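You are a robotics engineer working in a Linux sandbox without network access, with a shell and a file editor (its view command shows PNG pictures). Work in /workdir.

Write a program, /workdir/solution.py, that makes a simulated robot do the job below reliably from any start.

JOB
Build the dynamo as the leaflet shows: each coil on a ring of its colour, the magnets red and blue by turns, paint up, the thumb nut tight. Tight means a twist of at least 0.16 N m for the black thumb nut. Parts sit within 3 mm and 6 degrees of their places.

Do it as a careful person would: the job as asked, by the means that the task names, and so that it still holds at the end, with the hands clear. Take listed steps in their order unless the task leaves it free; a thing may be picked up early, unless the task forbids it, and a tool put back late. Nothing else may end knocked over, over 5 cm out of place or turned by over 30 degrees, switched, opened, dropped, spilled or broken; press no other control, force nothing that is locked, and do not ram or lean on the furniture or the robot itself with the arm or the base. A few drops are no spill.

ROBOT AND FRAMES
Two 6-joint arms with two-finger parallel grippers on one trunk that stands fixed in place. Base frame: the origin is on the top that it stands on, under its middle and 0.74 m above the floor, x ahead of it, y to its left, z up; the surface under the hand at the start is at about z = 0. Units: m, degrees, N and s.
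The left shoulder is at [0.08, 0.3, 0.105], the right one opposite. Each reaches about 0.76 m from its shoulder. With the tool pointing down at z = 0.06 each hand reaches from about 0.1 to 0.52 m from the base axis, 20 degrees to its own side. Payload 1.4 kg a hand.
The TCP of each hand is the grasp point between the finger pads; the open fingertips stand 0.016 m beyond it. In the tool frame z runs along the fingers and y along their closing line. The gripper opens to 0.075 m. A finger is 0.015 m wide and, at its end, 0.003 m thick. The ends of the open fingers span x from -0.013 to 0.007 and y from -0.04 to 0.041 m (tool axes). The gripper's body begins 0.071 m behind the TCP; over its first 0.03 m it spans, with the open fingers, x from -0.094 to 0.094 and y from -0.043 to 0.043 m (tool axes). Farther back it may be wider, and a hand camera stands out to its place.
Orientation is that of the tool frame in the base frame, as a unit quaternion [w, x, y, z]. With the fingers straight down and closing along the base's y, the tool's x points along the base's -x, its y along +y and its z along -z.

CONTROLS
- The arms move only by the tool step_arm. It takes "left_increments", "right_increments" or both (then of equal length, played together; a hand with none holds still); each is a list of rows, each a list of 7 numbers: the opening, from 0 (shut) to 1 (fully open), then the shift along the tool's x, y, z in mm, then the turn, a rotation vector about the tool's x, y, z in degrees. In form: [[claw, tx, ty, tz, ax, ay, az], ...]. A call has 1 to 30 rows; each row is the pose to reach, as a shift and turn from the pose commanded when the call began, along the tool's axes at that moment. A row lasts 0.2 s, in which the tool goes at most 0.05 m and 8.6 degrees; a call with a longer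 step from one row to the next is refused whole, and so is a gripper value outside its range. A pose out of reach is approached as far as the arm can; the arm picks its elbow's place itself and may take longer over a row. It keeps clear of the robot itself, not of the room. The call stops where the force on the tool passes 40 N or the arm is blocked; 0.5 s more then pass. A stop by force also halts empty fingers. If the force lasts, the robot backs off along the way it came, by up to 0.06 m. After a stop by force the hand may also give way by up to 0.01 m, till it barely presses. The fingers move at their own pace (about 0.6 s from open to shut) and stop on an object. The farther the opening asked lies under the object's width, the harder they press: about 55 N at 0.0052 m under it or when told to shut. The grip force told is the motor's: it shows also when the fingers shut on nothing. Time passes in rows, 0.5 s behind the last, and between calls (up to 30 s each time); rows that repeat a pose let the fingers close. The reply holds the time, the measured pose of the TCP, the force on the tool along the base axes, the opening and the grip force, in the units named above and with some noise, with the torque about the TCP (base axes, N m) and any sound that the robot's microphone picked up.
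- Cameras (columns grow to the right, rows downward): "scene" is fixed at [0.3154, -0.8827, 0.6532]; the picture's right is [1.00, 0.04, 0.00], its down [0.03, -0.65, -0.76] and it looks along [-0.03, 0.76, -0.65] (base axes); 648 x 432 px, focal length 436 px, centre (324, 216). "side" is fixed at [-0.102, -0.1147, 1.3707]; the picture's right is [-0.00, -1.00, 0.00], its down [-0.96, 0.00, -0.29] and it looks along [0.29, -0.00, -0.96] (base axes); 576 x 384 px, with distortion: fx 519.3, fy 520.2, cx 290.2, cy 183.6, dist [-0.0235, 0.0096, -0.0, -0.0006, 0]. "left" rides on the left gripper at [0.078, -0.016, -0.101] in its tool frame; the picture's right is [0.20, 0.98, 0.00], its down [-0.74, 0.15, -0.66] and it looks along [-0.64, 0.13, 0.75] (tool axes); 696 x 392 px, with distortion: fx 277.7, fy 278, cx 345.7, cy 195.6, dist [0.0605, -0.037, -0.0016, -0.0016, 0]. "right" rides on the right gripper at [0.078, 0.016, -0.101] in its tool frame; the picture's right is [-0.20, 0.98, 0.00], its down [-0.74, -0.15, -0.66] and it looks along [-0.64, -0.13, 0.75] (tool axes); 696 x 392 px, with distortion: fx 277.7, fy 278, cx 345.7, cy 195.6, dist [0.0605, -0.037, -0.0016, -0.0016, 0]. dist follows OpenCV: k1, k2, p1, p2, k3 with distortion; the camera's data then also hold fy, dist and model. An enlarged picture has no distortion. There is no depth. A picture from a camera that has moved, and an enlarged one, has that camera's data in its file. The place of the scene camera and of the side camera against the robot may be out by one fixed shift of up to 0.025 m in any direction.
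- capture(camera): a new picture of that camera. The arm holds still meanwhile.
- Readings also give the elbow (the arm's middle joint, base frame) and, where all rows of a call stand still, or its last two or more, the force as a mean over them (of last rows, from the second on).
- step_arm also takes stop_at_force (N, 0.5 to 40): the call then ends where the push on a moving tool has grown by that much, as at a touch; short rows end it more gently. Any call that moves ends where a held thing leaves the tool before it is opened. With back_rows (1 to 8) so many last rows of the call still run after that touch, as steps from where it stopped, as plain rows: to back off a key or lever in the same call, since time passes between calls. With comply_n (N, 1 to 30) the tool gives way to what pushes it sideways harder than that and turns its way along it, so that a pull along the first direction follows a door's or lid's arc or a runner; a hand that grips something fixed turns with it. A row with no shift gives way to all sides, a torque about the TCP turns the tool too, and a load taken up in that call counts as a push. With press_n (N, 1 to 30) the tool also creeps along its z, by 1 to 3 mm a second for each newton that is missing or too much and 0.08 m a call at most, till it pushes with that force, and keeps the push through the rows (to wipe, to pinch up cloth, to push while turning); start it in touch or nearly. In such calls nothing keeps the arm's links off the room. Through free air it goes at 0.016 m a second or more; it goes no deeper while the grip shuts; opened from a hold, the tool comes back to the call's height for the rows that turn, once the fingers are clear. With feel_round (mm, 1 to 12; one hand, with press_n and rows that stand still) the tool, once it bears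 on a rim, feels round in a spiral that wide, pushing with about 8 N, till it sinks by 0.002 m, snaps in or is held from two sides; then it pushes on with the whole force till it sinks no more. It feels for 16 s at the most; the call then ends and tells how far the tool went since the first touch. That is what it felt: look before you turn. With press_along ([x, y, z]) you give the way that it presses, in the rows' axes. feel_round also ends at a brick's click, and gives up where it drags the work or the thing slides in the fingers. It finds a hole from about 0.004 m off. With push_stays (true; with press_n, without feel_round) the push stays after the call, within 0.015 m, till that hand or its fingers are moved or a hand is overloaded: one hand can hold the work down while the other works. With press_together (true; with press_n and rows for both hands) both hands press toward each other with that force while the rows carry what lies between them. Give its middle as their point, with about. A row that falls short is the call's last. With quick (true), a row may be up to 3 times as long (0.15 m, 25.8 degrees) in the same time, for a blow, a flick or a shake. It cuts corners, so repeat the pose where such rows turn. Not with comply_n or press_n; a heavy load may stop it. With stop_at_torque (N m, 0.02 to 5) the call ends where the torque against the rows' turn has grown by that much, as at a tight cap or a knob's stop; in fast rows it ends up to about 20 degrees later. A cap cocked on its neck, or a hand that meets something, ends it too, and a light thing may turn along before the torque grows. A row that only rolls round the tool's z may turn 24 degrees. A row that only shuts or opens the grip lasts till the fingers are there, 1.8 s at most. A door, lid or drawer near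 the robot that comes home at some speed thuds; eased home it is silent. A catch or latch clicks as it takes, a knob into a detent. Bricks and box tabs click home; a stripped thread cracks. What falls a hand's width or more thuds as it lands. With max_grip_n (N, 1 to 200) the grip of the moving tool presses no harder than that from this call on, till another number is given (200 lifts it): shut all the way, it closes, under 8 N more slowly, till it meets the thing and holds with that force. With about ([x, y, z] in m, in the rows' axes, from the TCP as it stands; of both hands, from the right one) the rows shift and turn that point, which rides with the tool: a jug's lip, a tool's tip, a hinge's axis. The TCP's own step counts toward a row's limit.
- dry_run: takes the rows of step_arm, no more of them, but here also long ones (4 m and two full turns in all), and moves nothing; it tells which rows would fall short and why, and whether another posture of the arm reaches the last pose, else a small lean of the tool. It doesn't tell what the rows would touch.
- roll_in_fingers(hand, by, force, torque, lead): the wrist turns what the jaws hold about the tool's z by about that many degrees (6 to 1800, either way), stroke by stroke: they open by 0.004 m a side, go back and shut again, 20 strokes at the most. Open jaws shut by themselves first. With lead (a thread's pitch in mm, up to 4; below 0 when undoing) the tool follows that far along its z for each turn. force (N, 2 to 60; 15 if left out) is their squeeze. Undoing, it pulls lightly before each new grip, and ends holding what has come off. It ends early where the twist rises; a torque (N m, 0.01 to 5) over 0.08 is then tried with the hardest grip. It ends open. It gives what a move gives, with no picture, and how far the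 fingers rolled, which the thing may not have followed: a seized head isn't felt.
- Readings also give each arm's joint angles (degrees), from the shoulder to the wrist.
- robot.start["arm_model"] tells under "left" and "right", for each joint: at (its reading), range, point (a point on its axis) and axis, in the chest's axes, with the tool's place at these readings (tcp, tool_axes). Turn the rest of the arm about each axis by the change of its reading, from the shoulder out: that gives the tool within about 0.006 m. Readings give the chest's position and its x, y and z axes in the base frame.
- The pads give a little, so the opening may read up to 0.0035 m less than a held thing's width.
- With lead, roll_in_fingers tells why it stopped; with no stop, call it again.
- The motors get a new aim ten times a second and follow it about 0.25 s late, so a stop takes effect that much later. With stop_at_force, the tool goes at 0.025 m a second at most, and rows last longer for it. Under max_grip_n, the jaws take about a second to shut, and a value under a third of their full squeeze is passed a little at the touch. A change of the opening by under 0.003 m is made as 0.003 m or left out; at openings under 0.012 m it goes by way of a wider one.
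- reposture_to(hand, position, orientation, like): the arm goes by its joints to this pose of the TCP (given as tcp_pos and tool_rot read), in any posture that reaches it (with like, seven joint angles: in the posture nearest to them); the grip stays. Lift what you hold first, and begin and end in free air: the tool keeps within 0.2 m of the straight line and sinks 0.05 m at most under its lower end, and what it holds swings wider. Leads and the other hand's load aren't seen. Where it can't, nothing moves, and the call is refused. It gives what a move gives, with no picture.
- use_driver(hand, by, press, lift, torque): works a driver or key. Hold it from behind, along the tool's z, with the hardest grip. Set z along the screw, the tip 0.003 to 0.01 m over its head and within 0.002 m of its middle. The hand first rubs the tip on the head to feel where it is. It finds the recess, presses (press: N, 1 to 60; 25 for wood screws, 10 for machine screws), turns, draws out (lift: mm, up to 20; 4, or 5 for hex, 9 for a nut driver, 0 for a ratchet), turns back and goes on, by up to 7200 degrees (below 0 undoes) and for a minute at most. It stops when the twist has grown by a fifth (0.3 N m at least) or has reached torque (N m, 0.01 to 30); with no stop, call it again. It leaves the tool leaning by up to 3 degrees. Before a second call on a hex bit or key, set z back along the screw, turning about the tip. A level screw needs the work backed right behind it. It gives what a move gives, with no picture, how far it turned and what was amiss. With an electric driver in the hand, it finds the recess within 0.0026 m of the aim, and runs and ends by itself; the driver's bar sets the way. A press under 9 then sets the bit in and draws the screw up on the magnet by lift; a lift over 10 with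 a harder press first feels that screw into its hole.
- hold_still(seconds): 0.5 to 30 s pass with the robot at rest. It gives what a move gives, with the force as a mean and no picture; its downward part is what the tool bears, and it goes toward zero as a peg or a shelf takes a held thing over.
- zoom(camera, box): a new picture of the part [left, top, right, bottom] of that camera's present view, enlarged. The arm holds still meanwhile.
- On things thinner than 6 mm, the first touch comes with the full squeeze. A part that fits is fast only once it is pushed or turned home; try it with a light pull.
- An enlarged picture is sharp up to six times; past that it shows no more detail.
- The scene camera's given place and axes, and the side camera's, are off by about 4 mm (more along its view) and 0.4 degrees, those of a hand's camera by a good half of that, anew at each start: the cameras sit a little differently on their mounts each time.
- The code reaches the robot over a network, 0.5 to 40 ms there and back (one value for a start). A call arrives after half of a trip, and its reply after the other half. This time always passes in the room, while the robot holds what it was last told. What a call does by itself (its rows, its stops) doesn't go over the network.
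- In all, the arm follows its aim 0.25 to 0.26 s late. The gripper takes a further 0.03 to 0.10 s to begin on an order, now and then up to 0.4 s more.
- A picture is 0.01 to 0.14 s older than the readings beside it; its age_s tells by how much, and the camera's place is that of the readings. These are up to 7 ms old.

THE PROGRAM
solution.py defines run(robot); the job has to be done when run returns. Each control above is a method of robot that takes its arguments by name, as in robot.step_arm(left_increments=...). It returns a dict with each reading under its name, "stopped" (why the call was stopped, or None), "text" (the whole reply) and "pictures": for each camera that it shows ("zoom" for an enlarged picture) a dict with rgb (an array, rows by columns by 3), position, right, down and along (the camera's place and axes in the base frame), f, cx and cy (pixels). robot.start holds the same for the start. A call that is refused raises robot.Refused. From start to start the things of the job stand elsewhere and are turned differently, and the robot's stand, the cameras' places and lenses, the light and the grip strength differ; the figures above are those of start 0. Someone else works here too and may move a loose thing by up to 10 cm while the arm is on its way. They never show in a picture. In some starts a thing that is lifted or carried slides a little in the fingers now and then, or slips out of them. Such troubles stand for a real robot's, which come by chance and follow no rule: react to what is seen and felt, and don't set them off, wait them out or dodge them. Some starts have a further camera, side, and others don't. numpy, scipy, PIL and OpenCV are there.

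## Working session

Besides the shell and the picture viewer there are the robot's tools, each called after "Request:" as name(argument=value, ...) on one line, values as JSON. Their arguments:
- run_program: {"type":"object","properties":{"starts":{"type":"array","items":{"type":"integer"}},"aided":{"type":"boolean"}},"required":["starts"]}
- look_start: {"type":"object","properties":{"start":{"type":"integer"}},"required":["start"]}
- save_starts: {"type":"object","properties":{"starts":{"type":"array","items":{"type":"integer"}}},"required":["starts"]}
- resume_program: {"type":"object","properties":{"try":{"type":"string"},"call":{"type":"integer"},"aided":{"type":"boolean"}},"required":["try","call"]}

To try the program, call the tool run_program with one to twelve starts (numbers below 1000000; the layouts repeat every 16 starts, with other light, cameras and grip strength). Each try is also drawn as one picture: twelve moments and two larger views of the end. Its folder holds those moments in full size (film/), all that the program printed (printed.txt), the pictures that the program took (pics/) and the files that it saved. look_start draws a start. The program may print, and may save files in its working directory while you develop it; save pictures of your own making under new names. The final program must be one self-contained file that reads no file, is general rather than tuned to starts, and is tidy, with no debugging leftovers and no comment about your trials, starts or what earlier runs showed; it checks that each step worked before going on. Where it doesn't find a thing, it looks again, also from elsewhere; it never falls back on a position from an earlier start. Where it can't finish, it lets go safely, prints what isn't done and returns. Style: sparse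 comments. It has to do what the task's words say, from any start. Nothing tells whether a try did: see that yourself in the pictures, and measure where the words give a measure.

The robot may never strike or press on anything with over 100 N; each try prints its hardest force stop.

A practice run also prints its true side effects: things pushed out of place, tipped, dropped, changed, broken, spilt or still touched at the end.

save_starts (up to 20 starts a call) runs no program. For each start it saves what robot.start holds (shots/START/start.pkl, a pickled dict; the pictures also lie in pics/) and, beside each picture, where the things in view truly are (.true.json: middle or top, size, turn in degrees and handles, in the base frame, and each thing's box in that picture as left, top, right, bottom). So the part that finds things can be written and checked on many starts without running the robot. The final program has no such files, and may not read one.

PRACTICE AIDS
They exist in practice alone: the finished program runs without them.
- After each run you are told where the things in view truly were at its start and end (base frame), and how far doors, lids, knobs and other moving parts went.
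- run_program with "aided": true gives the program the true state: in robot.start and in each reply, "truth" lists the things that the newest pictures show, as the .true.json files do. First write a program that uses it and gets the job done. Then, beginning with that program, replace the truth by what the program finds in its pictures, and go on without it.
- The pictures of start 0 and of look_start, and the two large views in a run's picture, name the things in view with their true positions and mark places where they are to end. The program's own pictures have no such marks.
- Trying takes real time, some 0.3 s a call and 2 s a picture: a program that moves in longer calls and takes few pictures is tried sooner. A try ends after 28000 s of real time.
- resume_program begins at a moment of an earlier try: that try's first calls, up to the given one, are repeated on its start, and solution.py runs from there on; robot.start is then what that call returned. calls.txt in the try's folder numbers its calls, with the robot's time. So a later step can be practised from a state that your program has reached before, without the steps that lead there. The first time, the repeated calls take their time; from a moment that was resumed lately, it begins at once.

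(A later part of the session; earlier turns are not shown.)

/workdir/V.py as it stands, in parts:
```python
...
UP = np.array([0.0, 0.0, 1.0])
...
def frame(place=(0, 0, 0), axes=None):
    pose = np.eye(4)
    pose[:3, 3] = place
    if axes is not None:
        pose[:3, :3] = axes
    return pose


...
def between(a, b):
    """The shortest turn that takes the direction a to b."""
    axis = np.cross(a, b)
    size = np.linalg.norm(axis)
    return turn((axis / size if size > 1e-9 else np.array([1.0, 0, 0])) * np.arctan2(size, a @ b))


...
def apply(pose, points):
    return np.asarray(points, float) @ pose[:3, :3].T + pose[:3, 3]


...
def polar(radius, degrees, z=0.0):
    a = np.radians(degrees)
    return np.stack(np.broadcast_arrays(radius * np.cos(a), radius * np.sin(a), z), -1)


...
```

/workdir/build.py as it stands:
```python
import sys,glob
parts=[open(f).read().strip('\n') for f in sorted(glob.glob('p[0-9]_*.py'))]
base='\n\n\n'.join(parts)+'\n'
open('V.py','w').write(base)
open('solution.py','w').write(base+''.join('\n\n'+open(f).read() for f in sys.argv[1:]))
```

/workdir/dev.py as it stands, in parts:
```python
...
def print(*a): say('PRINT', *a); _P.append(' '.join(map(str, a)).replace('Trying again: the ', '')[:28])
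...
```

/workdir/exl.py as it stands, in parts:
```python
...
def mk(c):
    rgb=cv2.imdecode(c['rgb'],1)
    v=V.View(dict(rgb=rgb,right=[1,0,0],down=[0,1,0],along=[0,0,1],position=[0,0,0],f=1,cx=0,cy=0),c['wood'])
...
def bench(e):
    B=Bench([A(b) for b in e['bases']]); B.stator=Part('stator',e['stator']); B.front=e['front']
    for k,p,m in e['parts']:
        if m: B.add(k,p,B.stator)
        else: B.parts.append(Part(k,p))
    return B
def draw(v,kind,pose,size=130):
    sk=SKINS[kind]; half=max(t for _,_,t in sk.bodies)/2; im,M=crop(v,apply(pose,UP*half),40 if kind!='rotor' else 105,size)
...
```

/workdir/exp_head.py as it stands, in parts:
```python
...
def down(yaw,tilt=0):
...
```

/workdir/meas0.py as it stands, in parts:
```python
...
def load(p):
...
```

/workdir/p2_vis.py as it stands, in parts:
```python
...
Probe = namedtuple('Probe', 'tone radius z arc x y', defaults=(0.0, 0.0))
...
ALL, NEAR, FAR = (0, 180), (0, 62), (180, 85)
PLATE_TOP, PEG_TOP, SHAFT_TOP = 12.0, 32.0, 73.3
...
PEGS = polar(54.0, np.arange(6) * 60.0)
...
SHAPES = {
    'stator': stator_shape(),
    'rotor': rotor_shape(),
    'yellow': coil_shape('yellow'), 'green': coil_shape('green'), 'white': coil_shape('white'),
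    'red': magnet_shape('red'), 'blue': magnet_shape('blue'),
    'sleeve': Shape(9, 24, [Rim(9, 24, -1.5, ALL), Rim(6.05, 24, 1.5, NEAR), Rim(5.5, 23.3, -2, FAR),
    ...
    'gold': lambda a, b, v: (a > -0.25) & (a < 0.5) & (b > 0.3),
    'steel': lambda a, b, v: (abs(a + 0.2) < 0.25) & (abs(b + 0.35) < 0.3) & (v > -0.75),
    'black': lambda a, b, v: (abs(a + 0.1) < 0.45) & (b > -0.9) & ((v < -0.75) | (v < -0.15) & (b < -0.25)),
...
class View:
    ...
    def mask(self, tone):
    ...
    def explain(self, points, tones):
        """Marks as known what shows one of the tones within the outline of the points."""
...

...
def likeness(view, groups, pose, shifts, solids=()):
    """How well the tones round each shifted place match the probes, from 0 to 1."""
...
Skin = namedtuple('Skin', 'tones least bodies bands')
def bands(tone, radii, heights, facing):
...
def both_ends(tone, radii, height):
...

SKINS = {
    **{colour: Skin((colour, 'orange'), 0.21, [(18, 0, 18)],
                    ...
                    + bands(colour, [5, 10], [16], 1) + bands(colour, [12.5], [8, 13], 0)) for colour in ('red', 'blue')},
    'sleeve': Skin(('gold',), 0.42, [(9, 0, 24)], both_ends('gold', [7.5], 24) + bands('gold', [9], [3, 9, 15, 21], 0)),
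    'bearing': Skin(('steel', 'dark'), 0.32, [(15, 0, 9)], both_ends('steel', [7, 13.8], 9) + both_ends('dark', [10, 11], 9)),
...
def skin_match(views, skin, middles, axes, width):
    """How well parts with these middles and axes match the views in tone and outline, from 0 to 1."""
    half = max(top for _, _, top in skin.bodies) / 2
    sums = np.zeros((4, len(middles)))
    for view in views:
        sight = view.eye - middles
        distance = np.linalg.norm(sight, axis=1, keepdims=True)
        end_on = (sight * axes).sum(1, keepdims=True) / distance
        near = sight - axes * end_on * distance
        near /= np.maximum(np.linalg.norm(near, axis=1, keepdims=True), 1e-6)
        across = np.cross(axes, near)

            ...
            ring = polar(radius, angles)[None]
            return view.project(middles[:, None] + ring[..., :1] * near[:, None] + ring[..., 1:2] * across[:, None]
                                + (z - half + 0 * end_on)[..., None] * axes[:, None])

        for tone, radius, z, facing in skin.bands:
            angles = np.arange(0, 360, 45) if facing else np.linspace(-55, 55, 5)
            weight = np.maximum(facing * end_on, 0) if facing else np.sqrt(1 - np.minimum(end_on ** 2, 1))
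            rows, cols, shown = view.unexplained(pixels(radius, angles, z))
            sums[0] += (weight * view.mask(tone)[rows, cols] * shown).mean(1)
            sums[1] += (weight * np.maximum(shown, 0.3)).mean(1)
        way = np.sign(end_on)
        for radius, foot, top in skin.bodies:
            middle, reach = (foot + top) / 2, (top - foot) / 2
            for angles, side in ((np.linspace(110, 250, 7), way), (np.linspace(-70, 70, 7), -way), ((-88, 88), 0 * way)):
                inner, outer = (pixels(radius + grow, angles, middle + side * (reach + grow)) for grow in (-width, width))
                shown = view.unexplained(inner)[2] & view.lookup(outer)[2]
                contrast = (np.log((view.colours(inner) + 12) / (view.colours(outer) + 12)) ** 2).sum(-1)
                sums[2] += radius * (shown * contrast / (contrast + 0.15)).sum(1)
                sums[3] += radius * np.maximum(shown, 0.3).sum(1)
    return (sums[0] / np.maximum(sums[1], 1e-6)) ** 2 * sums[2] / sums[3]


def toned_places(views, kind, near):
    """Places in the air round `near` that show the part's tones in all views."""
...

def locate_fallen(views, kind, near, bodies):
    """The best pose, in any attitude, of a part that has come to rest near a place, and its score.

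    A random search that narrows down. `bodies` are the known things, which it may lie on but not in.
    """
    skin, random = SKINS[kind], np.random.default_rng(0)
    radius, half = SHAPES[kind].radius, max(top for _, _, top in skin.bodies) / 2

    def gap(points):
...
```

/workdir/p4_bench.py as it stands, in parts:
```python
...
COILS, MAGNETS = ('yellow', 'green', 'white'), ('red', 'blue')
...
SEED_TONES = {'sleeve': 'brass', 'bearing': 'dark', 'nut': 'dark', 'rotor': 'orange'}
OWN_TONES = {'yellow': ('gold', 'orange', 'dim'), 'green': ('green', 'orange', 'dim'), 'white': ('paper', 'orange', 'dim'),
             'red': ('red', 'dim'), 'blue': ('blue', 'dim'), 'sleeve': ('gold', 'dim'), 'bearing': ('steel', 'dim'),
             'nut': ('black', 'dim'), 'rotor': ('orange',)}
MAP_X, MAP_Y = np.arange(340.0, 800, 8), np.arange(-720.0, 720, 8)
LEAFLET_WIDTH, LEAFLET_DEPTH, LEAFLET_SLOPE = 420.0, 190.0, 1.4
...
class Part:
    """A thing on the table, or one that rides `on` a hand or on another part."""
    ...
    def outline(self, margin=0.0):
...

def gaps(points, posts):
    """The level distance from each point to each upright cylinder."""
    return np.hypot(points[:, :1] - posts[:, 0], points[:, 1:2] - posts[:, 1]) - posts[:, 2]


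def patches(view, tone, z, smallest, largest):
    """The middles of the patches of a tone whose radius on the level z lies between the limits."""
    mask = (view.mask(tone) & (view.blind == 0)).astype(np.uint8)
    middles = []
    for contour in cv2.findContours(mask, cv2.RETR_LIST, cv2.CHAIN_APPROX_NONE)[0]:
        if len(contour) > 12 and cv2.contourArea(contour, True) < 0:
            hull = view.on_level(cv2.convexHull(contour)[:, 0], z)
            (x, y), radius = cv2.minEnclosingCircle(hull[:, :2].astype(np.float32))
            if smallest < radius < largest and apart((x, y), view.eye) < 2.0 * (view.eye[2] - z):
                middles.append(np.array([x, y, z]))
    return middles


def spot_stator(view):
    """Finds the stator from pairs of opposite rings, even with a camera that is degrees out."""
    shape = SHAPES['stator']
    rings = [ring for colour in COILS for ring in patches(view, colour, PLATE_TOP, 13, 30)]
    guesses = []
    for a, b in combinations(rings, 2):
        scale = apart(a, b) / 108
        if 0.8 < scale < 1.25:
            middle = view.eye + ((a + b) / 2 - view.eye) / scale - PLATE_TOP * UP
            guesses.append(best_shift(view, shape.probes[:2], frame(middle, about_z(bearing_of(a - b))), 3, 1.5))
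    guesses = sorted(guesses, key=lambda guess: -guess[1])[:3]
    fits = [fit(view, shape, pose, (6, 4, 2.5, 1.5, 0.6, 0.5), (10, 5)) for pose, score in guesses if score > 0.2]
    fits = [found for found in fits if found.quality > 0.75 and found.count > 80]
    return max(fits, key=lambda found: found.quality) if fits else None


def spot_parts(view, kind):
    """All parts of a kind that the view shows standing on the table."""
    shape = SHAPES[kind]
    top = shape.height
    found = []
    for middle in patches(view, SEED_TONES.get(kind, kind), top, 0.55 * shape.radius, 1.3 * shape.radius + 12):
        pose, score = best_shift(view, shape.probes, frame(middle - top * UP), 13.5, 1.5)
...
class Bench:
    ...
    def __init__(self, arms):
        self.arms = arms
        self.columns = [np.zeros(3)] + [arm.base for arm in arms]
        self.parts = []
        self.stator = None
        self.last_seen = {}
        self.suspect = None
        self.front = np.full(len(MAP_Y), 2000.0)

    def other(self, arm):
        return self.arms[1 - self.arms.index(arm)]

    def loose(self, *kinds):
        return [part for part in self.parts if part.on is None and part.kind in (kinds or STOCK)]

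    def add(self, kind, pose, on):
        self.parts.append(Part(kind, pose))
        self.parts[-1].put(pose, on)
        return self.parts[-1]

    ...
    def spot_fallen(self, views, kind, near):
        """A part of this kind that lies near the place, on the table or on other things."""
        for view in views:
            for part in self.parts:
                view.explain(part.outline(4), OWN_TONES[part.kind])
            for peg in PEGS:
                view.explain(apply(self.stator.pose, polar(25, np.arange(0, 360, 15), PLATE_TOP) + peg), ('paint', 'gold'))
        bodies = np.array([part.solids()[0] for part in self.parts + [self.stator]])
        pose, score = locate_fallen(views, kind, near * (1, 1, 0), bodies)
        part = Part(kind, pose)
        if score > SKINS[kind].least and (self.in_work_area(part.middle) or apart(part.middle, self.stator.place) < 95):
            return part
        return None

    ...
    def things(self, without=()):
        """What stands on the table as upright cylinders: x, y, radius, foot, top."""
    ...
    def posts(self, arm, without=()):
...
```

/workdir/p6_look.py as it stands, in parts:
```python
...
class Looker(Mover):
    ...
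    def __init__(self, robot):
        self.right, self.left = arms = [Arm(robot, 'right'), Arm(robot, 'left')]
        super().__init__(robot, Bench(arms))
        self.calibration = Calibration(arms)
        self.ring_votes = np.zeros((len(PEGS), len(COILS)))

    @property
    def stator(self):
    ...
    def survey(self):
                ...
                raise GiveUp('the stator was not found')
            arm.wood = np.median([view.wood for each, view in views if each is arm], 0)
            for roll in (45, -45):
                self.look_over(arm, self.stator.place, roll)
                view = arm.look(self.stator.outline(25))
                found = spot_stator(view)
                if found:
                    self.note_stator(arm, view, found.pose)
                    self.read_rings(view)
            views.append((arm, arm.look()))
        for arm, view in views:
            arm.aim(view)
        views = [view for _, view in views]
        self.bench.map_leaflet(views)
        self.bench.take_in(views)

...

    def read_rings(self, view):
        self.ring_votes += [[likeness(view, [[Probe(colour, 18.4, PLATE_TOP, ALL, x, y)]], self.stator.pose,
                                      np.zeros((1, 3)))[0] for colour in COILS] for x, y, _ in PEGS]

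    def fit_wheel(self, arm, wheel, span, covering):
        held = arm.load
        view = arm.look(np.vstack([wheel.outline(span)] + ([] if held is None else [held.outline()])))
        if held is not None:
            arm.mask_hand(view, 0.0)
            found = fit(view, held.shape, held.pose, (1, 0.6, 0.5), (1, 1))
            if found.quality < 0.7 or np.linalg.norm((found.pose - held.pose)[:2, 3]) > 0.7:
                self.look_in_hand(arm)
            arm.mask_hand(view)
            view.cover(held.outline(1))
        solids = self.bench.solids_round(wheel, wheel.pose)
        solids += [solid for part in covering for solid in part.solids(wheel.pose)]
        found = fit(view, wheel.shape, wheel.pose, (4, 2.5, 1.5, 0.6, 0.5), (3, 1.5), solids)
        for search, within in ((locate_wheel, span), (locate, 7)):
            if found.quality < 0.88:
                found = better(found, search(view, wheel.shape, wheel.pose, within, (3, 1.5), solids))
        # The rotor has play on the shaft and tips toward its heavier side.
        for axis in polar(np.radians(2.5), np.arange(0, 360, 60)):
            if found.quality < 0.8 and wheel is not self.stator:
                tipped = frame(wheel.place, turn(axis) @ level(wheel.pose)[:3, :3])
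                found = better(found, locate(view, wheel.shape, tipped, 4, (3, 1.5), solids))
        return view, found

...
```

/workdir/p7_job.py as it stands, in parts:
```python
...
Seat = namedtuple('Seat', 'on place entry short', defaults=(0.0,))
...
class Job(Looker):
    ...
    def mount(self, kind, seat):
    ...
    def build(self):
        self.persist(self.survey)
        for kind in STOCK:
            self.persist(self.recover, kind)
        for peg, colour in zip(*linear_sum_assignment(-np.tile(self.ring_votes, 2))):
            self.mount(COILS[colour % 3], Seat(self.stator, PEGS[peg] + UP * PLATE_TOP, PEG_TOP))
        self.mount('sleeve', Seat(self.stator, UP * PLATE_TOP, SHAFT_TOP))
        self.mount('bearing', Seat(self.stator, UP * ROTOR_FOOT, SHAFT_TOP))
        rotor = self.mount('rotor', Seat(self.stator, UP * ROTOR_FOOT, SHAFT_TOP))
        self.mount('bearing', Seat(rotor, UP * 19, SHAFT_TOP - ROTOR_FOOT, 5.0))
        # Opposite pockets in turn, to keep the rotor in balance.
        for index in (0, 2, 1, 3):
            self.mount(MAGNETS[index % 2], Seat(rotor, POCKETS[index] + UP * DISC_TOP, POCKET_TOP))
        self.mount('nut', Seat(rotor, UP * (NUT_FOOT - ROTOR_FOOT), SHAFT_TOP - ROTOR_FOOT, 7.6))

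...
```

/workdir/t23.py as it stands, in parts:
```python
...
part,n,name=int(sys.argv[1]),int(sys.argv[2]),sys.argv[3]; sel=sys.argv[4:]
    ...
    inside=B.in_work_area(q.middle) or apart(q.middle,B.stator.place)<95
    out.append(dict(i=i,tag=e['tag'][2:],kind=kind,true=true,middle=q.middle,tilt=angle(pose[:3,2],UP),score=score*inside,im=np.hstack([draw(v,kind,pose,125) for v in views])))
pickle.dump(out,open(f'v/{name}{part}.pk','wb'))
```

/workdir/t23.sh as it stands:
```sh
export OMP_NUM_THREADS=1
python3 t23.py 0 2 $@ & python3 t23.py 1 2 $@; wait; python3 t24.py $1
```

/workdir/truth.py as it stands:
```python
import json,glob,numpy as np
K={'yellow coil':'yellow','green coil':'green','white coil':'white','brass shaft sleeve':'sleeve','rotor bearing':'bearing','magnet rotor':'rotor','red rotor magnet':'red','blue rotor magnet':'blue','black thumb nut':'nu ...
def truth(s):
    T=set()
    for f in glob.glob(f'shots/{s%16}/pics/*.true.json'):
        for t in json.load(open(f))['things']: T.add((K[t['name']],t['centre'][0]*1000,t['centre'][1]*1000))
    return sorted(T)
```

View /workdir/v/c.png

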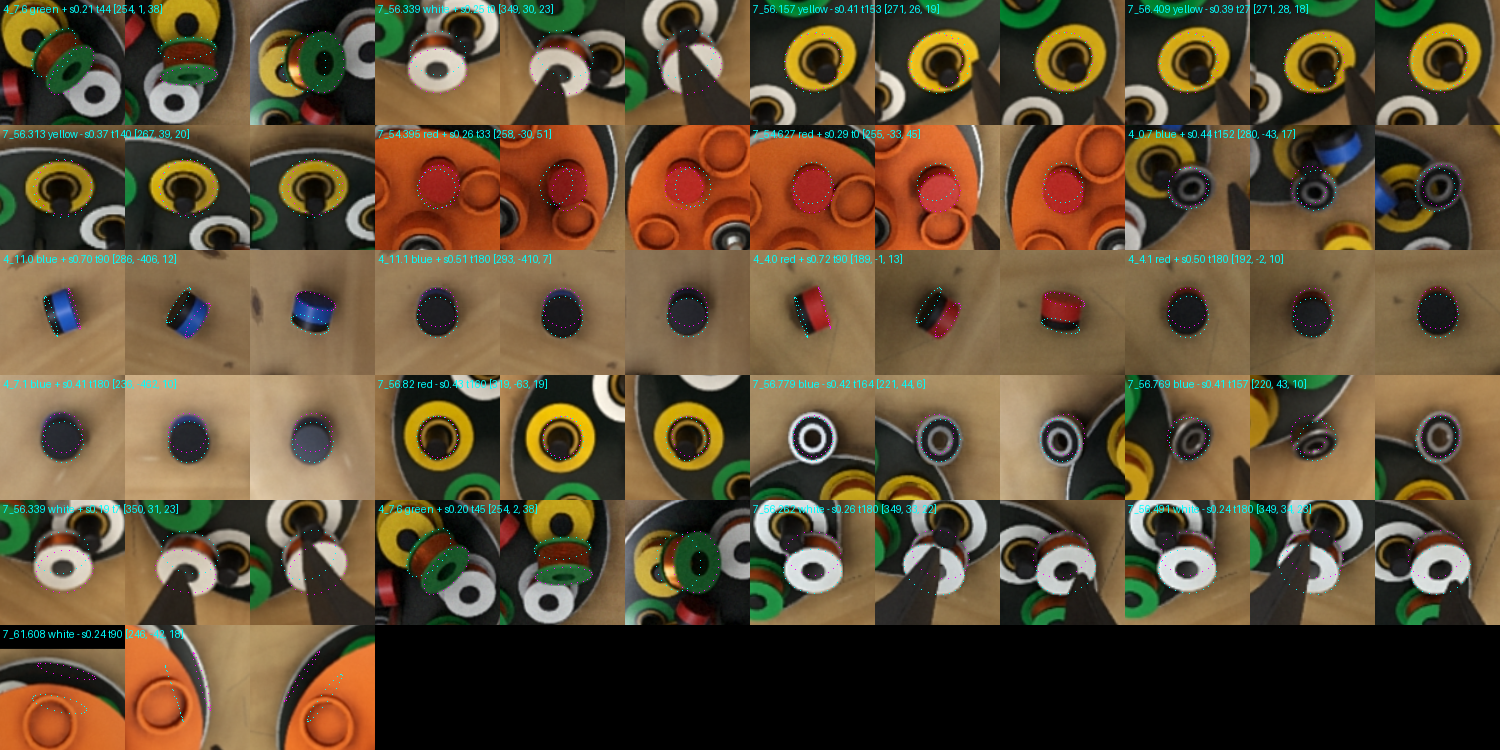

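```bash
cd /workdir && python3 - <<'E'
s=open('p2_vis.py').read()
s=s.replace('''    'steel': lambda''','''    'moss': lambda a, b, v: (a < -0.55) & (b > -0.3) & (v > -1.5),
    'copper': lambda a, b, v: (a > 0.25) & (b > -0.1),
    'steel': lambda''')
a=s.index("SKINS = {"); b=s.index("    'sleeve': Skin(")
s=s[:a]+'''def coil_skin(tone):
    return Skin((tone, 'copper'), 0.19, [(18, 0, 18)],
                both_ends(tone, [10, 15.5], 18) + bands(tone, [18], [1, 17], 0) + bands('copper', [17], [6, 9, 12], 0))


def magnet_skin(tone):
    return Skin((tone, 'black'), 0.26, [(12.5, 0, 15.5)],
                bands('black', [5, 10], [0], -1) + bands('black', [12.5], [2.5], 0)
                + bands(tone, [5, 10], [16], 1) + bands(tone, [12.5], [8, 13], 0))


SKINS = {
    'yellow': coil_skin('gold'), 'green': coil_skin('moss'), 'white': coil_skin('paper'),
    'red': magnet_skin('red'), 'blue': magnet_skin('blue'),
'''+s[b:]
s=s.replace("sums = np.zeros((4, len(middles)))","sums = np.zeros((5, len(middles)))")
s=s.replace('''            sums[0] += (weight * view.mask(tone)[rows, cols] * shown).mean(1)
''','''            hits = (weight * view.mask(tone)[rows, cols] * shown).mean(1)
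            sums[0] += hits
            sums[4] += hits * (tone == skin.tones[0])
''')
s=s.replace("    return (sums[0] / np.maximum(sums[1], 1e-6)) ** 2 * sums[2] / sums[3]","    tone, own = sums[[0, 4]] / np.maximum(sums[1], 1e-6)\n    return tone ** 2 * np.minimum(0.5 + 8 * own, 1) * sums[2] / sums[3]")
open('p2_vis.py','w').write(s)
s=open('p4_bench.py').read()
a=s.index("OWN_TONES = "); b=s.index("MAP_X, MAP_Y =")
s=s[:a]+s[b:]
s=s.replace('''                view.explain(part.outline(4), OWN_TONES[part.kind])
            for peg in PEGS:
                view.explain(apply(self.stator.pose, polar(25, np.arange(0, 360, 15), PLATE_TOP) + peg), ('paint', 'gold'))
''','''                view.explain(part.outline(4), [SKINS[part.kind].tones[0], 'orange'] + ['dim'] * (part.kind != 'rotor'))
            for peg, colour in self.rings():
                view.explain(apply(self.stator.pose, polar(25, np.arange(0, 360, 15), PLATE_TOP) + peg), SKINS[colour].tones[:1])
''')
s=s.replace('''        self.front = np.full(len(MAP_Y), 2000.0)

''','''        self.front = np.full(len(MAP_Y), 2000.0)
        self.ring_votes = np.zeros((len(PEGS), len(COILS)))

    def read_rings(self, view):
        self.ring_votes += [[likeness(view, [[Probe(colour, 18.4, PLATE_TOP, ALL, x, y)]], self.stator.pose,
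                                      np.zeros((1, 3)))[0] for colour in COILS] for x, y, _ in PEGS]

    def rings(self):
        """Each peg with the colour of its ring; there are two rings of each colour."""
        return [(PEGS[peg], COILS[column % 3]) for peg, column in zip(*linear_sum_assignment(-np.tile(self.ring_votes, 2)))]

''',1)
open('p4_bench.py','w').write(s)
s=open('p6_look.py').read()
s=s.replace("        self.ring_votes = np.zeros((len(PEGS), len(COILS)))\n","").replace("self.read_rings(view)","self.bench.read_rings(view)")
a=s.index("    def read_rings"); b=s.index("    def fit_wheel"); s=s[:a]+s[b:]
open('p6_look.py','w').write(s)
s=open('p7_job.py').read()
s=s.replace('''        for peg, colour in zip(*linear_sum_assignment(-np.tile(self.ring_votes, 2))):
            self.mount(COILS[colour % 3], Seat(self.stator, PEGS[peg] + UP * PLATE_TOP, PEG_TOP))''','''        for peg, colour in self.bench.rings():
            self.mount(colour, Seat(self.stator, peg + UP * PLATE_TOP, PEG_TOP))''')
open('p7_job.py','w').write(s)
s=open('exl.py').read()
s=s.replace("    return B\n","    v=sum(np.array([[likeness(mk(c), [[Probe(colour, 20.5, PLATE_TOP, ALL, x, y)]], B.stator.pose, np.zeros((1, 3)))[0] for colour in COILS] for x, y, _ in PEGS]) for c in e['views']); B.ring_votes=v+np.roll(v,3,0)\n    return B\n")
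open('exl.py','w').write(s)
E
python3 build.py dev.py; time bash t23.sh n4
```

```text
Still running in the background as job /tmp/bash_jobs.1000/68bf9935573a (pid 2217).
```

View /workdir/v/a.png

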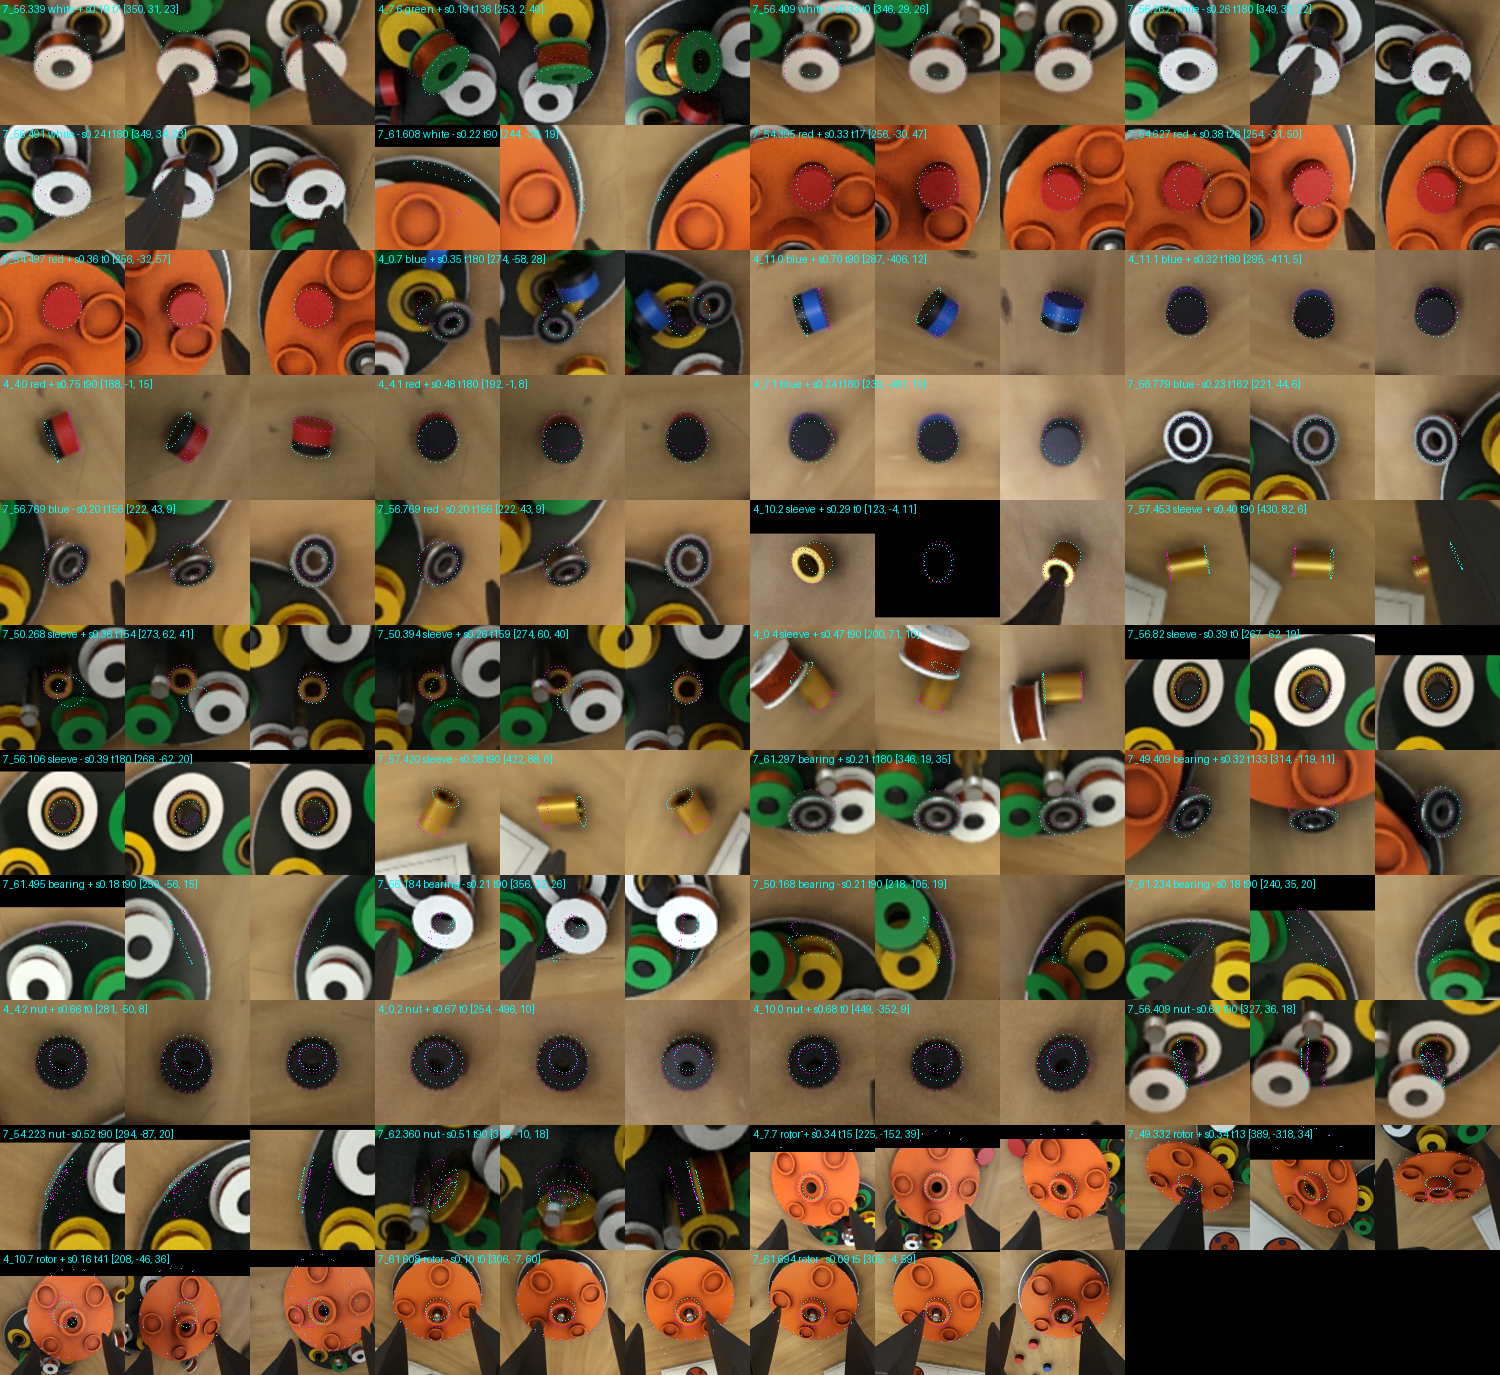

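```bash
cd /workdir; J=/tmp/bash_jobs.1000/68bf9935573a; for i in $(seq 100); do [ -f $J/rc ] && break; sleep 5; done; cat $J/rc $J/stdout $J/stderr
```

```text
0
yellow 32 pos 7_56.339w:19 4_7.6g:19 7_56.574w:29 7_50.168g:29 7_62.360y:30 7_56.157w:32 7_60.82g:34 median 0.43
   wrong 7_56.409w:33
   neg 83 7_56.262w:26 7_56.491w:24 7_61.608w:22 7_56.254w:17 7_56.438w:17 7_56.484w:14 7_56.106w:14
red 14 pos 7_54.395r:33 7_54.627r:38 7_54.524r:47 4_6.5b:53 4_7.5r:58 4_0.1r:59 4_15.1r:65 median 0.66
   wrong 7_54.497r:36 4_0.7b:35 4_11.0b:70 4_11.1b:32 4_4.0r:75 4_4.1r:48 4_7.1b:24
   neg 48 7_56.779b:23 7_56.769b:20 7_56.769r:20 7_56.82r:18 7_56.484b:18 7_54.214b:18 7_57.186r:17
sleeve 16 pos 4_10.2s:29 7_57.453s:40 7_54.214s:56 7_54.223s:58 7_54.247s:59 7_49.235s:61 7_59.260s:62 median 0.64
   wrong 7_50.268s:36 7_50.394s:26 4_0.4s:47
   neg 27 7_56.82s:39 7_56.106s:39 7_57.420s:38 7_61.694s:28 7_61.608s:27 7_56.568s:13 7_50.316s:7
bearing 9 pos 7_61.297b:21 7_49.409b:32 7_52.262b:35 4_6.4b:37 7_56.769b:43 4_10.4b:48 4_0.6b:50 median 0.43
   wrong 7_61.495b:18
   neg 28 7_56.184b:21 7_50.168b:21 7_61.234b:18 7_56.574b:18 7_61.387b:18 7_61.426b:17 7_62.154b:17
nut 4 pos 4_4.2n:66 4_0.2n:67 4_6.0n:67 4_13.2n:77 median 0.67
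   wrong 4_10.0n:68
   neg 25 7_56.409n:63 7_54.223n:52 7_62.360n:51 7_61.297n:51 7_61.495n:49 7_60.474n:48 7_53.162n:48
rotor 7 pos 4_7.7r:34 7_49.332r:34 7_52.321r:35 7_56.841r:35 4_0.9r:41 4_6.7r:42 4_13.8r:49 median 0.35
   wrong 4_10.7r:16
   neg 2 7_61.608r:10 7_61.694r:9

real	9m44.899s
user	18m41.297s
sys	0m9.319s
```

View /workdir/v/a.png

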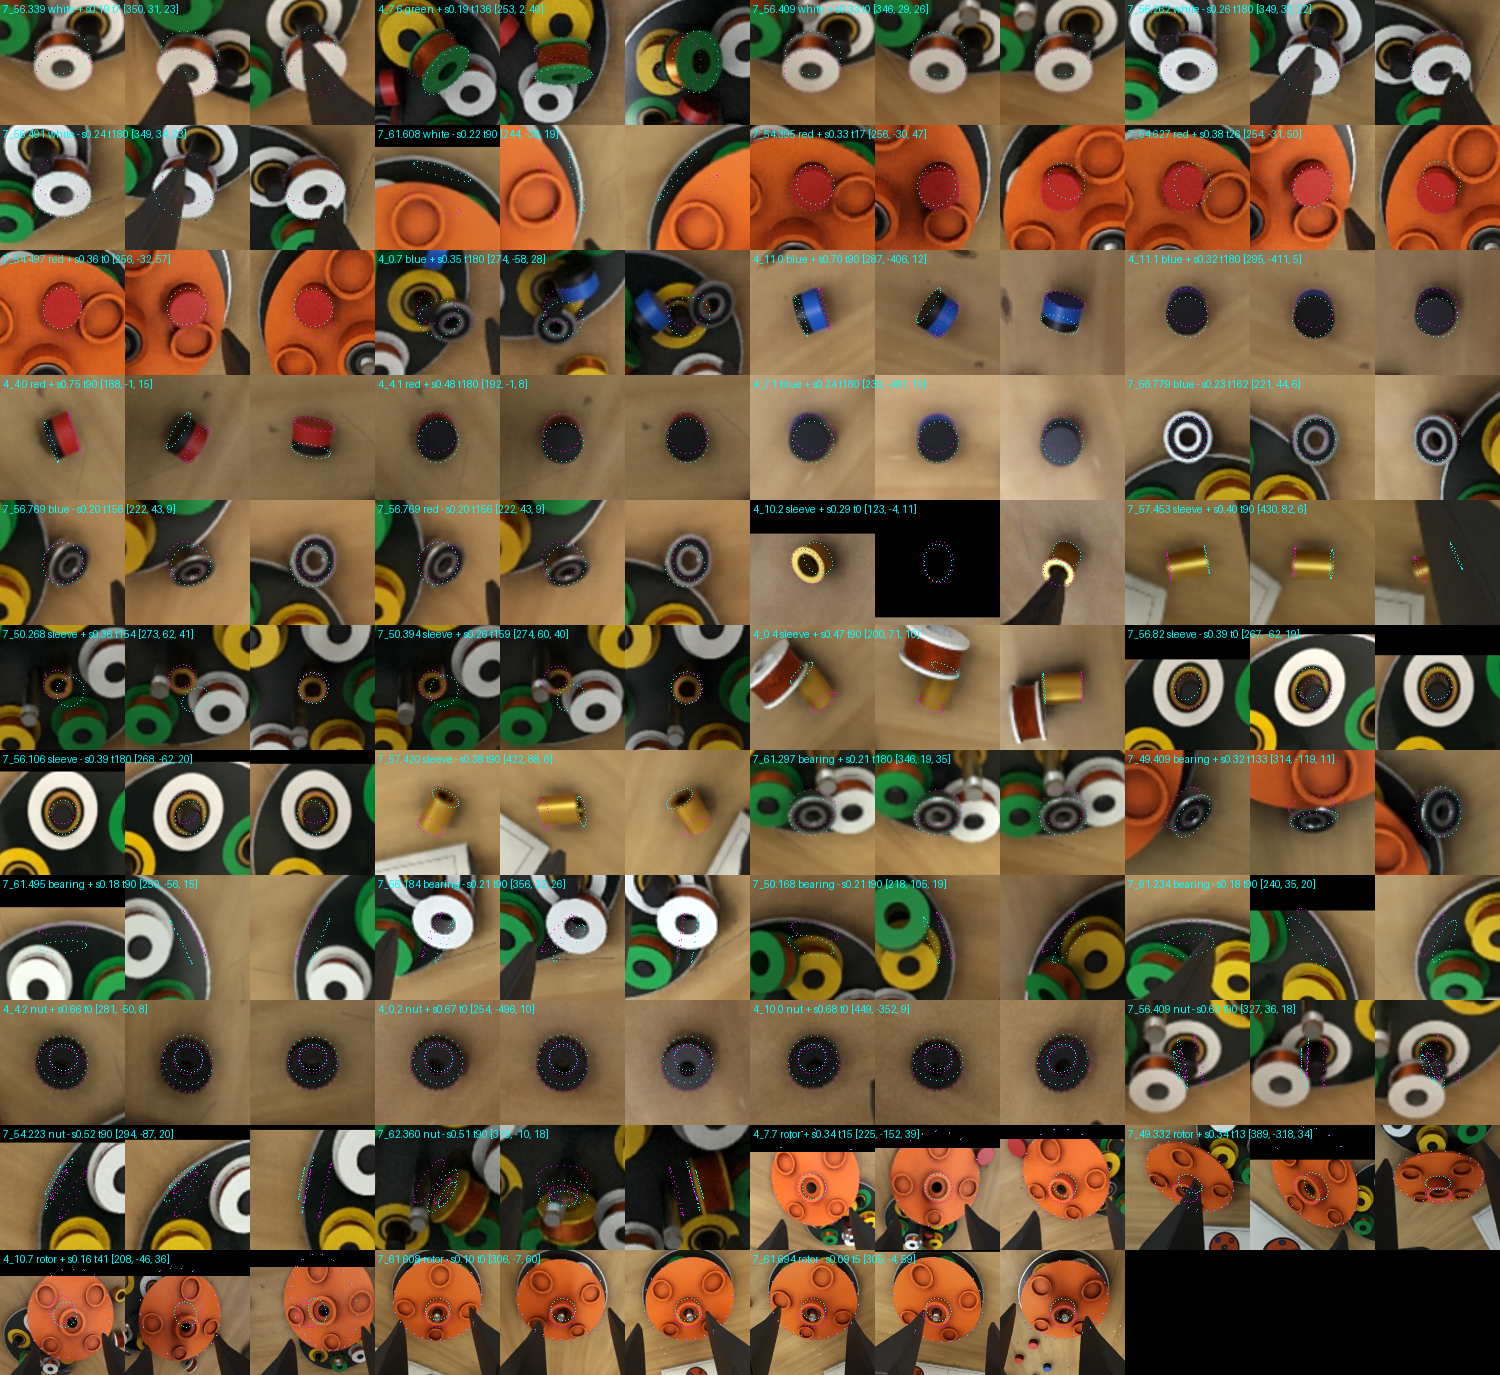

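```bash
cd /workdir && for r in 015 017 018 019; do echo == $r; cat runs/${r}_*/log.txt | grep PRINT | sed 's/^\[[0-9]*\] PRINT //' | sed -E 's/(yellow|green|white)/coil/; s/(red|blue) /magnet /; s/(left|right) /X /' | cut -c1-90 | sort | uniq -c | sort -rn; done
```

```text
== 015
     12 The dynamo is built.
      5 Trying again: the coil is not where it was.
      4 Trying again: the coil slipped out of the fingers.
      3 Trying again: a move of the X arm was refused (row 1 steps farther than a row can; nothing
      1 Trying again: there is no way to take the coil.
      1 Trying again: there is no way to take the bearing.
      1 Trying again: the nut is out of reach.
      1 Trying again: the fingers missed the coil.
== 017
     24 Trying again: the nut does not get tight.
     20 Trying again: the coil slipped out of the fingers.
      9 Trying again: the sleeve slipped out of the fingers.
      8 Trying again: the bearing slipped out of the fingers.
      7 Trying again: the coil is not where it was.
      4 Trying again: the rotor slipped out of the fingers.
      4 Trying again: the magnet slipped out of the fingers.
      4 The dynamo is built.
      3 Trying again: the magnet is out of reach.
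      3 Not finished, as the sleeve was not found. Not mounted: 1 sleeve, 2 bearing, 1 rotor, 2 ma
      2 Trying again: there is no way to take the fallen sleeve.
      2 Trying again: the sleeve is not where it was.
      2 Trying again: the bearing has tilted in the fingers.
      2 Not finished, as the nut could not be mounted. Not mounted: 1 nut.
      1 Trying again: there is no way to take the blue.
      1 Trying again: there is no way to take the bearing.
      1 Trying again: the nut slipped out of the fingers.
      1 Trying again: the magnet is not where it was.
      1 Trying again: the coil does not go in.
      1 Trying again: the X arm did not get through.
      1 Not finished, as the rotor was not found. Not mounted: 1 bearing, 1 rotor, 2 magnet magnet
      1 Not finished, as the magnet was not found. Not mounted: 1 red magnet, 2 blue magnet, 1 nut
      1 Not finished, as the coil was not found. Not mounted: 1 yellow coil, 1 sleeve, 2 bearing, 
== 018
      2 Trying again: the magnet slipped out of the fingers.
      1 Trying again: the rotor is not where it was.
      1 Trying again: the magnet is not where it was.
      1 Trying again: the bearing is not where it was.
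== 019
     11 The dynamo is built.
      7 Trying again: the X arm did not get through.
      4 Trying again: the coil is not where it was.
      2 Trying again: the coil slipped out of the fingers.
      1 Trying again: the sleeve has tilted in the fingers.
      1 Trying again: the bearing is not where it was.
      1 Trying again: the bearing has tilted in the fingers.
      1 Trying again: a move of the X arm was refused (row 1 steps farther than a row can; nothing
      1 Not finished, as the coil could not be mounted. Not mounted: 1 yellow coil, 1 sleeve, 2 be
```

```bash
cd /workdir && cat fake.py | head -60; python3 - <<'E'
import pickle
o=sorted(pickle.load(open('v/n40.pk','rb'))+pickle.load(open('v/n41.pk','rb')),key=lambda o:o['i']); print(o[0].keys())
E
```

```text
# kinematic stand-in (no pictures) to catch coding errors in planning
from V import *
import V,pickle,sys,time
from truth import truth
np.set_printoptions(precision=1,suppress=True,linewidth=200)
class Fake:
    def __init__(s,n): s.start=pickle.load(open(f'shots/{n}/start.pkl','rb')); s.r=dict(s.start); s.rows=0
    def step_arm(s,**k):
        h='left' if 'left_increments' in k else 'right'; rows=np.array(k[h+'_increments']); assert len(rows)<=30
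        w,x,y,z=s.r[h+'_tool_rot']; T=frame(np.array(s.r[h+'_tcp_pos'])*1000,Rotation.from_quat([x,y,z,w]).as_matrix()); prev=np.eye(4)
        for r in rows:
            P=frame(r[1:4],turn(np.radians(r[4:]))); D=inverse(prev)@P; prev=P
            assert np.linalg.norm(D[:3,3])<50 and np.degrees(np.linalg.norm(turn_of(D)))<8.6 and 0<=r[0]<=1
            W=apply(T@P,hand_points(round(max(r[0]*75,s.held*1000)))); a=np.clip(((W[:,0]-s.leaf[0])*.58+W[:,2]*.81),0,326); Q=np.stack([s.leaf[0]+a*.58,np.clip(W[:,1],s.leaf[1]-210,s.leaf[1]+210),a*.81],1)
            s.clear=min(s.clear,(round(np.linalg.norm(W-Q,axis=1).min()),s.what))
        T=T@P; q=Rotation.from_matrix(T[:3,:3]).as_quat(); s.r=dict(s.r); s.rows+=len(rows)+2.5
        s.r[h+'_tcp_pos']=T[:3,3]/1000; s.r[h+'_tool_rot']=[q[3],*q[:3]]; s.r[h+'_grip_width']=max(r[0]*.075,s.held); s.n+='stop_at_torque' in k; s.r['stopped']='torque' if 'stop_at_torque' in k and s.n>11 else None; s.r[h+'_wrist_torque']=[0,0,0.3*(s.n>11)]; return s.r
    held=n=0
    class Refused(Exception): pass
    def dry_run(s,**k): return {'text':''}
    def roll_in_fingers(s,**k): return s.r
LEAF={0:(515,-105),1:(523,-154),2:(470,132),3:(514,-111),4:(530,40),5:(516,130),6:(523,35),7:(466,-26),8:(509,-77),9:(474,-114),10:(500,-15),11:(509,-90),12:(508,-89),13:(513,61),14:(525,-35),15:(520,-40)}
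STAT={2:(253,40),8:(303,-10),9:(253,-110),13:(303,-10)}
for n in map(int,sys.argv[1:]):
    R=Fake(n); J=Job(R); T=truth(n); t0=time.time()
    if n==1: T.append(('white',286,-57))
    S=[t[1:] for t in T if t[0]=='stator'] or [STAT[n]]
    J.bench.stator=Part('stator',frame((*S[0],0))); J.bench.parts=[Part(k,frame((x,y,0))) for k,x,y in T if k in STOCK]
    lx,ly=LEAF[n]; J.bench.front[:]=lx+190; J.bench.front[abs(MAP_Y-ly)<214]=lx; R.leaf=(lx,ly); R.clear=(999,); R.what=''
    J.survey=lambda:None; J.recover=lambda k:None; J.ring_votes=np.eye(3)[[1,2,0,1,2,0]]; J.right.tips_found=J.left.tips_found=True
    def cl(a,p): R.held=HOLDS[p.kind].width/1000; return True
    J.close_look=cl; J.look_in_hand=lambda a:None; J.sight=lambda a,p,*r:p.pose; J.see_in_seat=lambda *a:np.eye(4)
    out=[]; pk=J.pick
    def pick(a,p,lean,roll): out.append(f'{p.kind[:3]}:{a.name[0]}{lean}'); R.what=f'{p.kind}{p.place[:2].round()}'; pk(a,p,lean,roll)
    J.pick=pick
    try: J.build(); J.clear_hands()
    except (GiveUp,Trouble) as e: out.append(repr(e))
    print(n,R.clear,f'{time.time()-t0:.0f}s sim {R.rows*.2:.0f}s',' '.join(out))
dict_keys(['i', 'tag', 'kind', 'true', 'middle', 'tilt', 'score', 'im'])
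```

```bash
cd /workdir && python3 - <<'E'
s=open('p2_vis.py').read()
a=s.index("def locate_fallen"); 
s=s[:a]+'''def gaps(points, posts):
    """The level distance from each point to each upright cylinder."""
    return np.hypot(points[:, :1] - posts[:, 0], points[:, 1:2] - posts[:, 1]) - posts[:, 2]


def locate_fallen(views, kind, near, bodies):
    """The best pose, in any attitude, of a part that has come to rest near a place, and its score.

    A random search that narrows down. `bodies` are the known things, which it may lie on but not in.
    """
    skin, random = SKINS[kind], np.random.default_rng(0)
    radius, half = SHAPES[kind].radius, max(top for _, _, top in skin.bodies) / 2

    def room_round(points):
        return np.hypot(np.maximum(gaps(points, bodies), 0), np.maximum(points[:, 2:] - bodies[:, 4], 0)).min(1)

    def afloat(middles, axes):
        lowest = middles[:, 2] - half * abs(axes[:, 2]) - radius * np.hypot(axes[:, 0], axes[:, 1])
        return lowest - ((gaps(middles, bodies) < radius) * bodies[:, 4]).max(1)

    places, worth = toned_places(views, kind, near)
    room = room_round(places)
    worth *= (room > 3) & ((places[:, 2] < radius + 6) | (room < radius + 25))
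    places = places[np.argsort(-worth)[:np.clip((worth > 0.4 * worth.max()).sum(), 1, 1500)]]
    middles = places[random.integers(len(places), size=12000)]
    axes = np.zeros_like(middles) + UP
    for mm, spread, width in ((1.5, 2, 3), (3, 0.4, 2.5), (2.5, 0.3, 2), (2, 0.2, 1.5), (1.3, 0.12, 1.2),
                              (0.8, 0.07, 1), (0.5, 0.04, 1)):
        moved = random.random((len(middles), 1)) > 0.05
        middles = middles + moved * random.normal(0, mm, middles.shape)
        axes = (axes + moved * random.normal(0, spread, axes.shape)) * np.sign(random.random(moved.shape) - 0.1)
        steep, room = abs(axes[:, 2]) > 0.7 * np.linalg.norm(axes, axis=1), room_round(middles)
        alone = room > np.hypot(radius, half) + 4
        square = alone | (random.random(len(axes)) < 0.2)
        axes[square] *= np.where(steep[square, None], UP, 1 - UP)
        axes /= np.linalg.norm(axes, axis=1, keepdims=True)
        rest = np.where(steep, half, radius)[alone]
        middles[alone, 2] = np.clip(middles[alone, 2], rest - 3, rest + 3)
        possible = (room > min(radius, half) - 3) & (steep | (kind != 'rotor'))
        likely = (0.88 + 0.12 * square) * np.interp(afloat(middles, axes), (3, 12), (1, 0.7))
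        scores = skin_match(views, skin, middles, axes, width) * possible * likely
        order = np.argsort(-scores)[:1500]
        cells = np.rint(np.hstack([middles[order] / (4 * mm), axes[order] / max(2 * spread, 0.3)]))
        kept = order[np.sort(np.unique(cells, axis=0, return_index=True)[1])[:int(60 * mm)]]
        score, middles, axes = scores[kept[0]], np.repeat(middles[kept], 40, 0), np.repeat(axes[kept], 40, 0)
    return frame(middles[0] - half * axes[0], between(UP, axes[0])), score
'''
open('p2_vis.py','w').write(s)
s=open('p4_bench.py').read()
a=s.index("def gaps("); b=s.index("def patches("); s=s[:a]+s[b:]
s=s.replace('''        part = Part(kind, pose)
        if score > SKINS[kind].least and (self''','''        part = Part(kind, pose, SKINS[kind].least / max(score, 1e-3))
        if part.doubt < 1.6 and (self''')
s=s.replace('''"""A part of this kind that lies near the place, on the table or on other things."""''','''"""A part of this kind that lies near the place, on the table or on other things. Sure if its doubt is under 1."""''')
open('p4_bench.py','w').write(s)
s=open('t23.py').read()
s=s.replace("dict(i=i,","dict(i=i,pose=pose,")
open('t23.py','w').write(s)
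s=open('exl.py').read()
s=s.replace("v=sum(np.array([[likeness(mk(c), ","v=sum(np.array([[likeness(w, ").replace("for x, y, _ in PEGS]) for c in e['views'])","for x, y, _ in PEGS]) for w in map(mk,e['views']))")
open('exl.py','w').write(s)
E
python3 build.py dev.py; time bash t23.sh n5
```

```text
yellow 33 pos 7_56.339w:19 4_7.6g:20 7_50.168g:28 7_56.574w:29 7_62.360y:31 7_56.157w:32 7_56.409w:33 median 0.43
   wrong 
   neg 83 7_56.262w:26 7_56.491w:25 7_61.608w:23 7_56.254w:17 7_56.438w:17 7_56.106w:14 7_56.484w:14
red 15 pos 7_54.395r:35 7_54.627r:36 7_54.497r:36 7_54.524r:46 4_6.5b:53 4_7.5r:58 4_0.1r:59 median 0.65
   wrong 4_0.7b:36 4_11.0b:70 4_11.1b:32 4_4.0r:72 4_4.1r:51 4_7.1b:24
   neg 48 7_56.779b:20 7_56.769b:20 7_56.769r:20 7_56.82r:19 7_54.214b:17 7_56.484b:17 7_56.190b:17
sleeve 18 pos 7_50.394s:20 7_50.268s:26 4_10.2s:29 7_57.453s:40 7_54.214s:56 7_54.223s:58 7_54.247s:59 median 0.63
   wrong 4_0.4s:47
   neg 27 7_56.82s:40 7_56.106s:39 7_57.420s:38 7_61.608s:26 7_61.694s:26 7_56.568s:11 7_60.110s:6
bearing 9 pos 7_61.297b:22 7_49.409b:34 7_52.262b:35 4_6.4b:38 7_56.769b:42 4_10.4b:46 4_0.6b:51 median 0.42
   wrong 7_61.495b:17
   neg 28 7_50.168b:22 7_56.184b:21 7_61.234b:18 7_61.426b:18 7_61.387b:18 7_62.154b:18 7_56.574b:18
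nut 4 pos 4_4.2n:66 4_0.2n:67 4_6.0n:67 4_13.2n:77 median 0.67
   wrong 4_10.0n:68
   neg 25 7_56.409n:64 7_61.297n:51 7_62.360n:51 7_54.223n:50 7_61.495n:48 7_60.56n:48 7_60.474n:48
rotor 7 pos 4_7.7r:33 7_49.332r:34 7_52.321r:35 7_56.841r:35 4_6.7r:40 4_0.9r:41 4_13.8r:49 median 0.35
   wrong 4_10.7r:16
   neg 2 7_61.608r:9 7_61.694r:9
real	4m45.568s
user	9m18.360s
sys	0m2.989s
```

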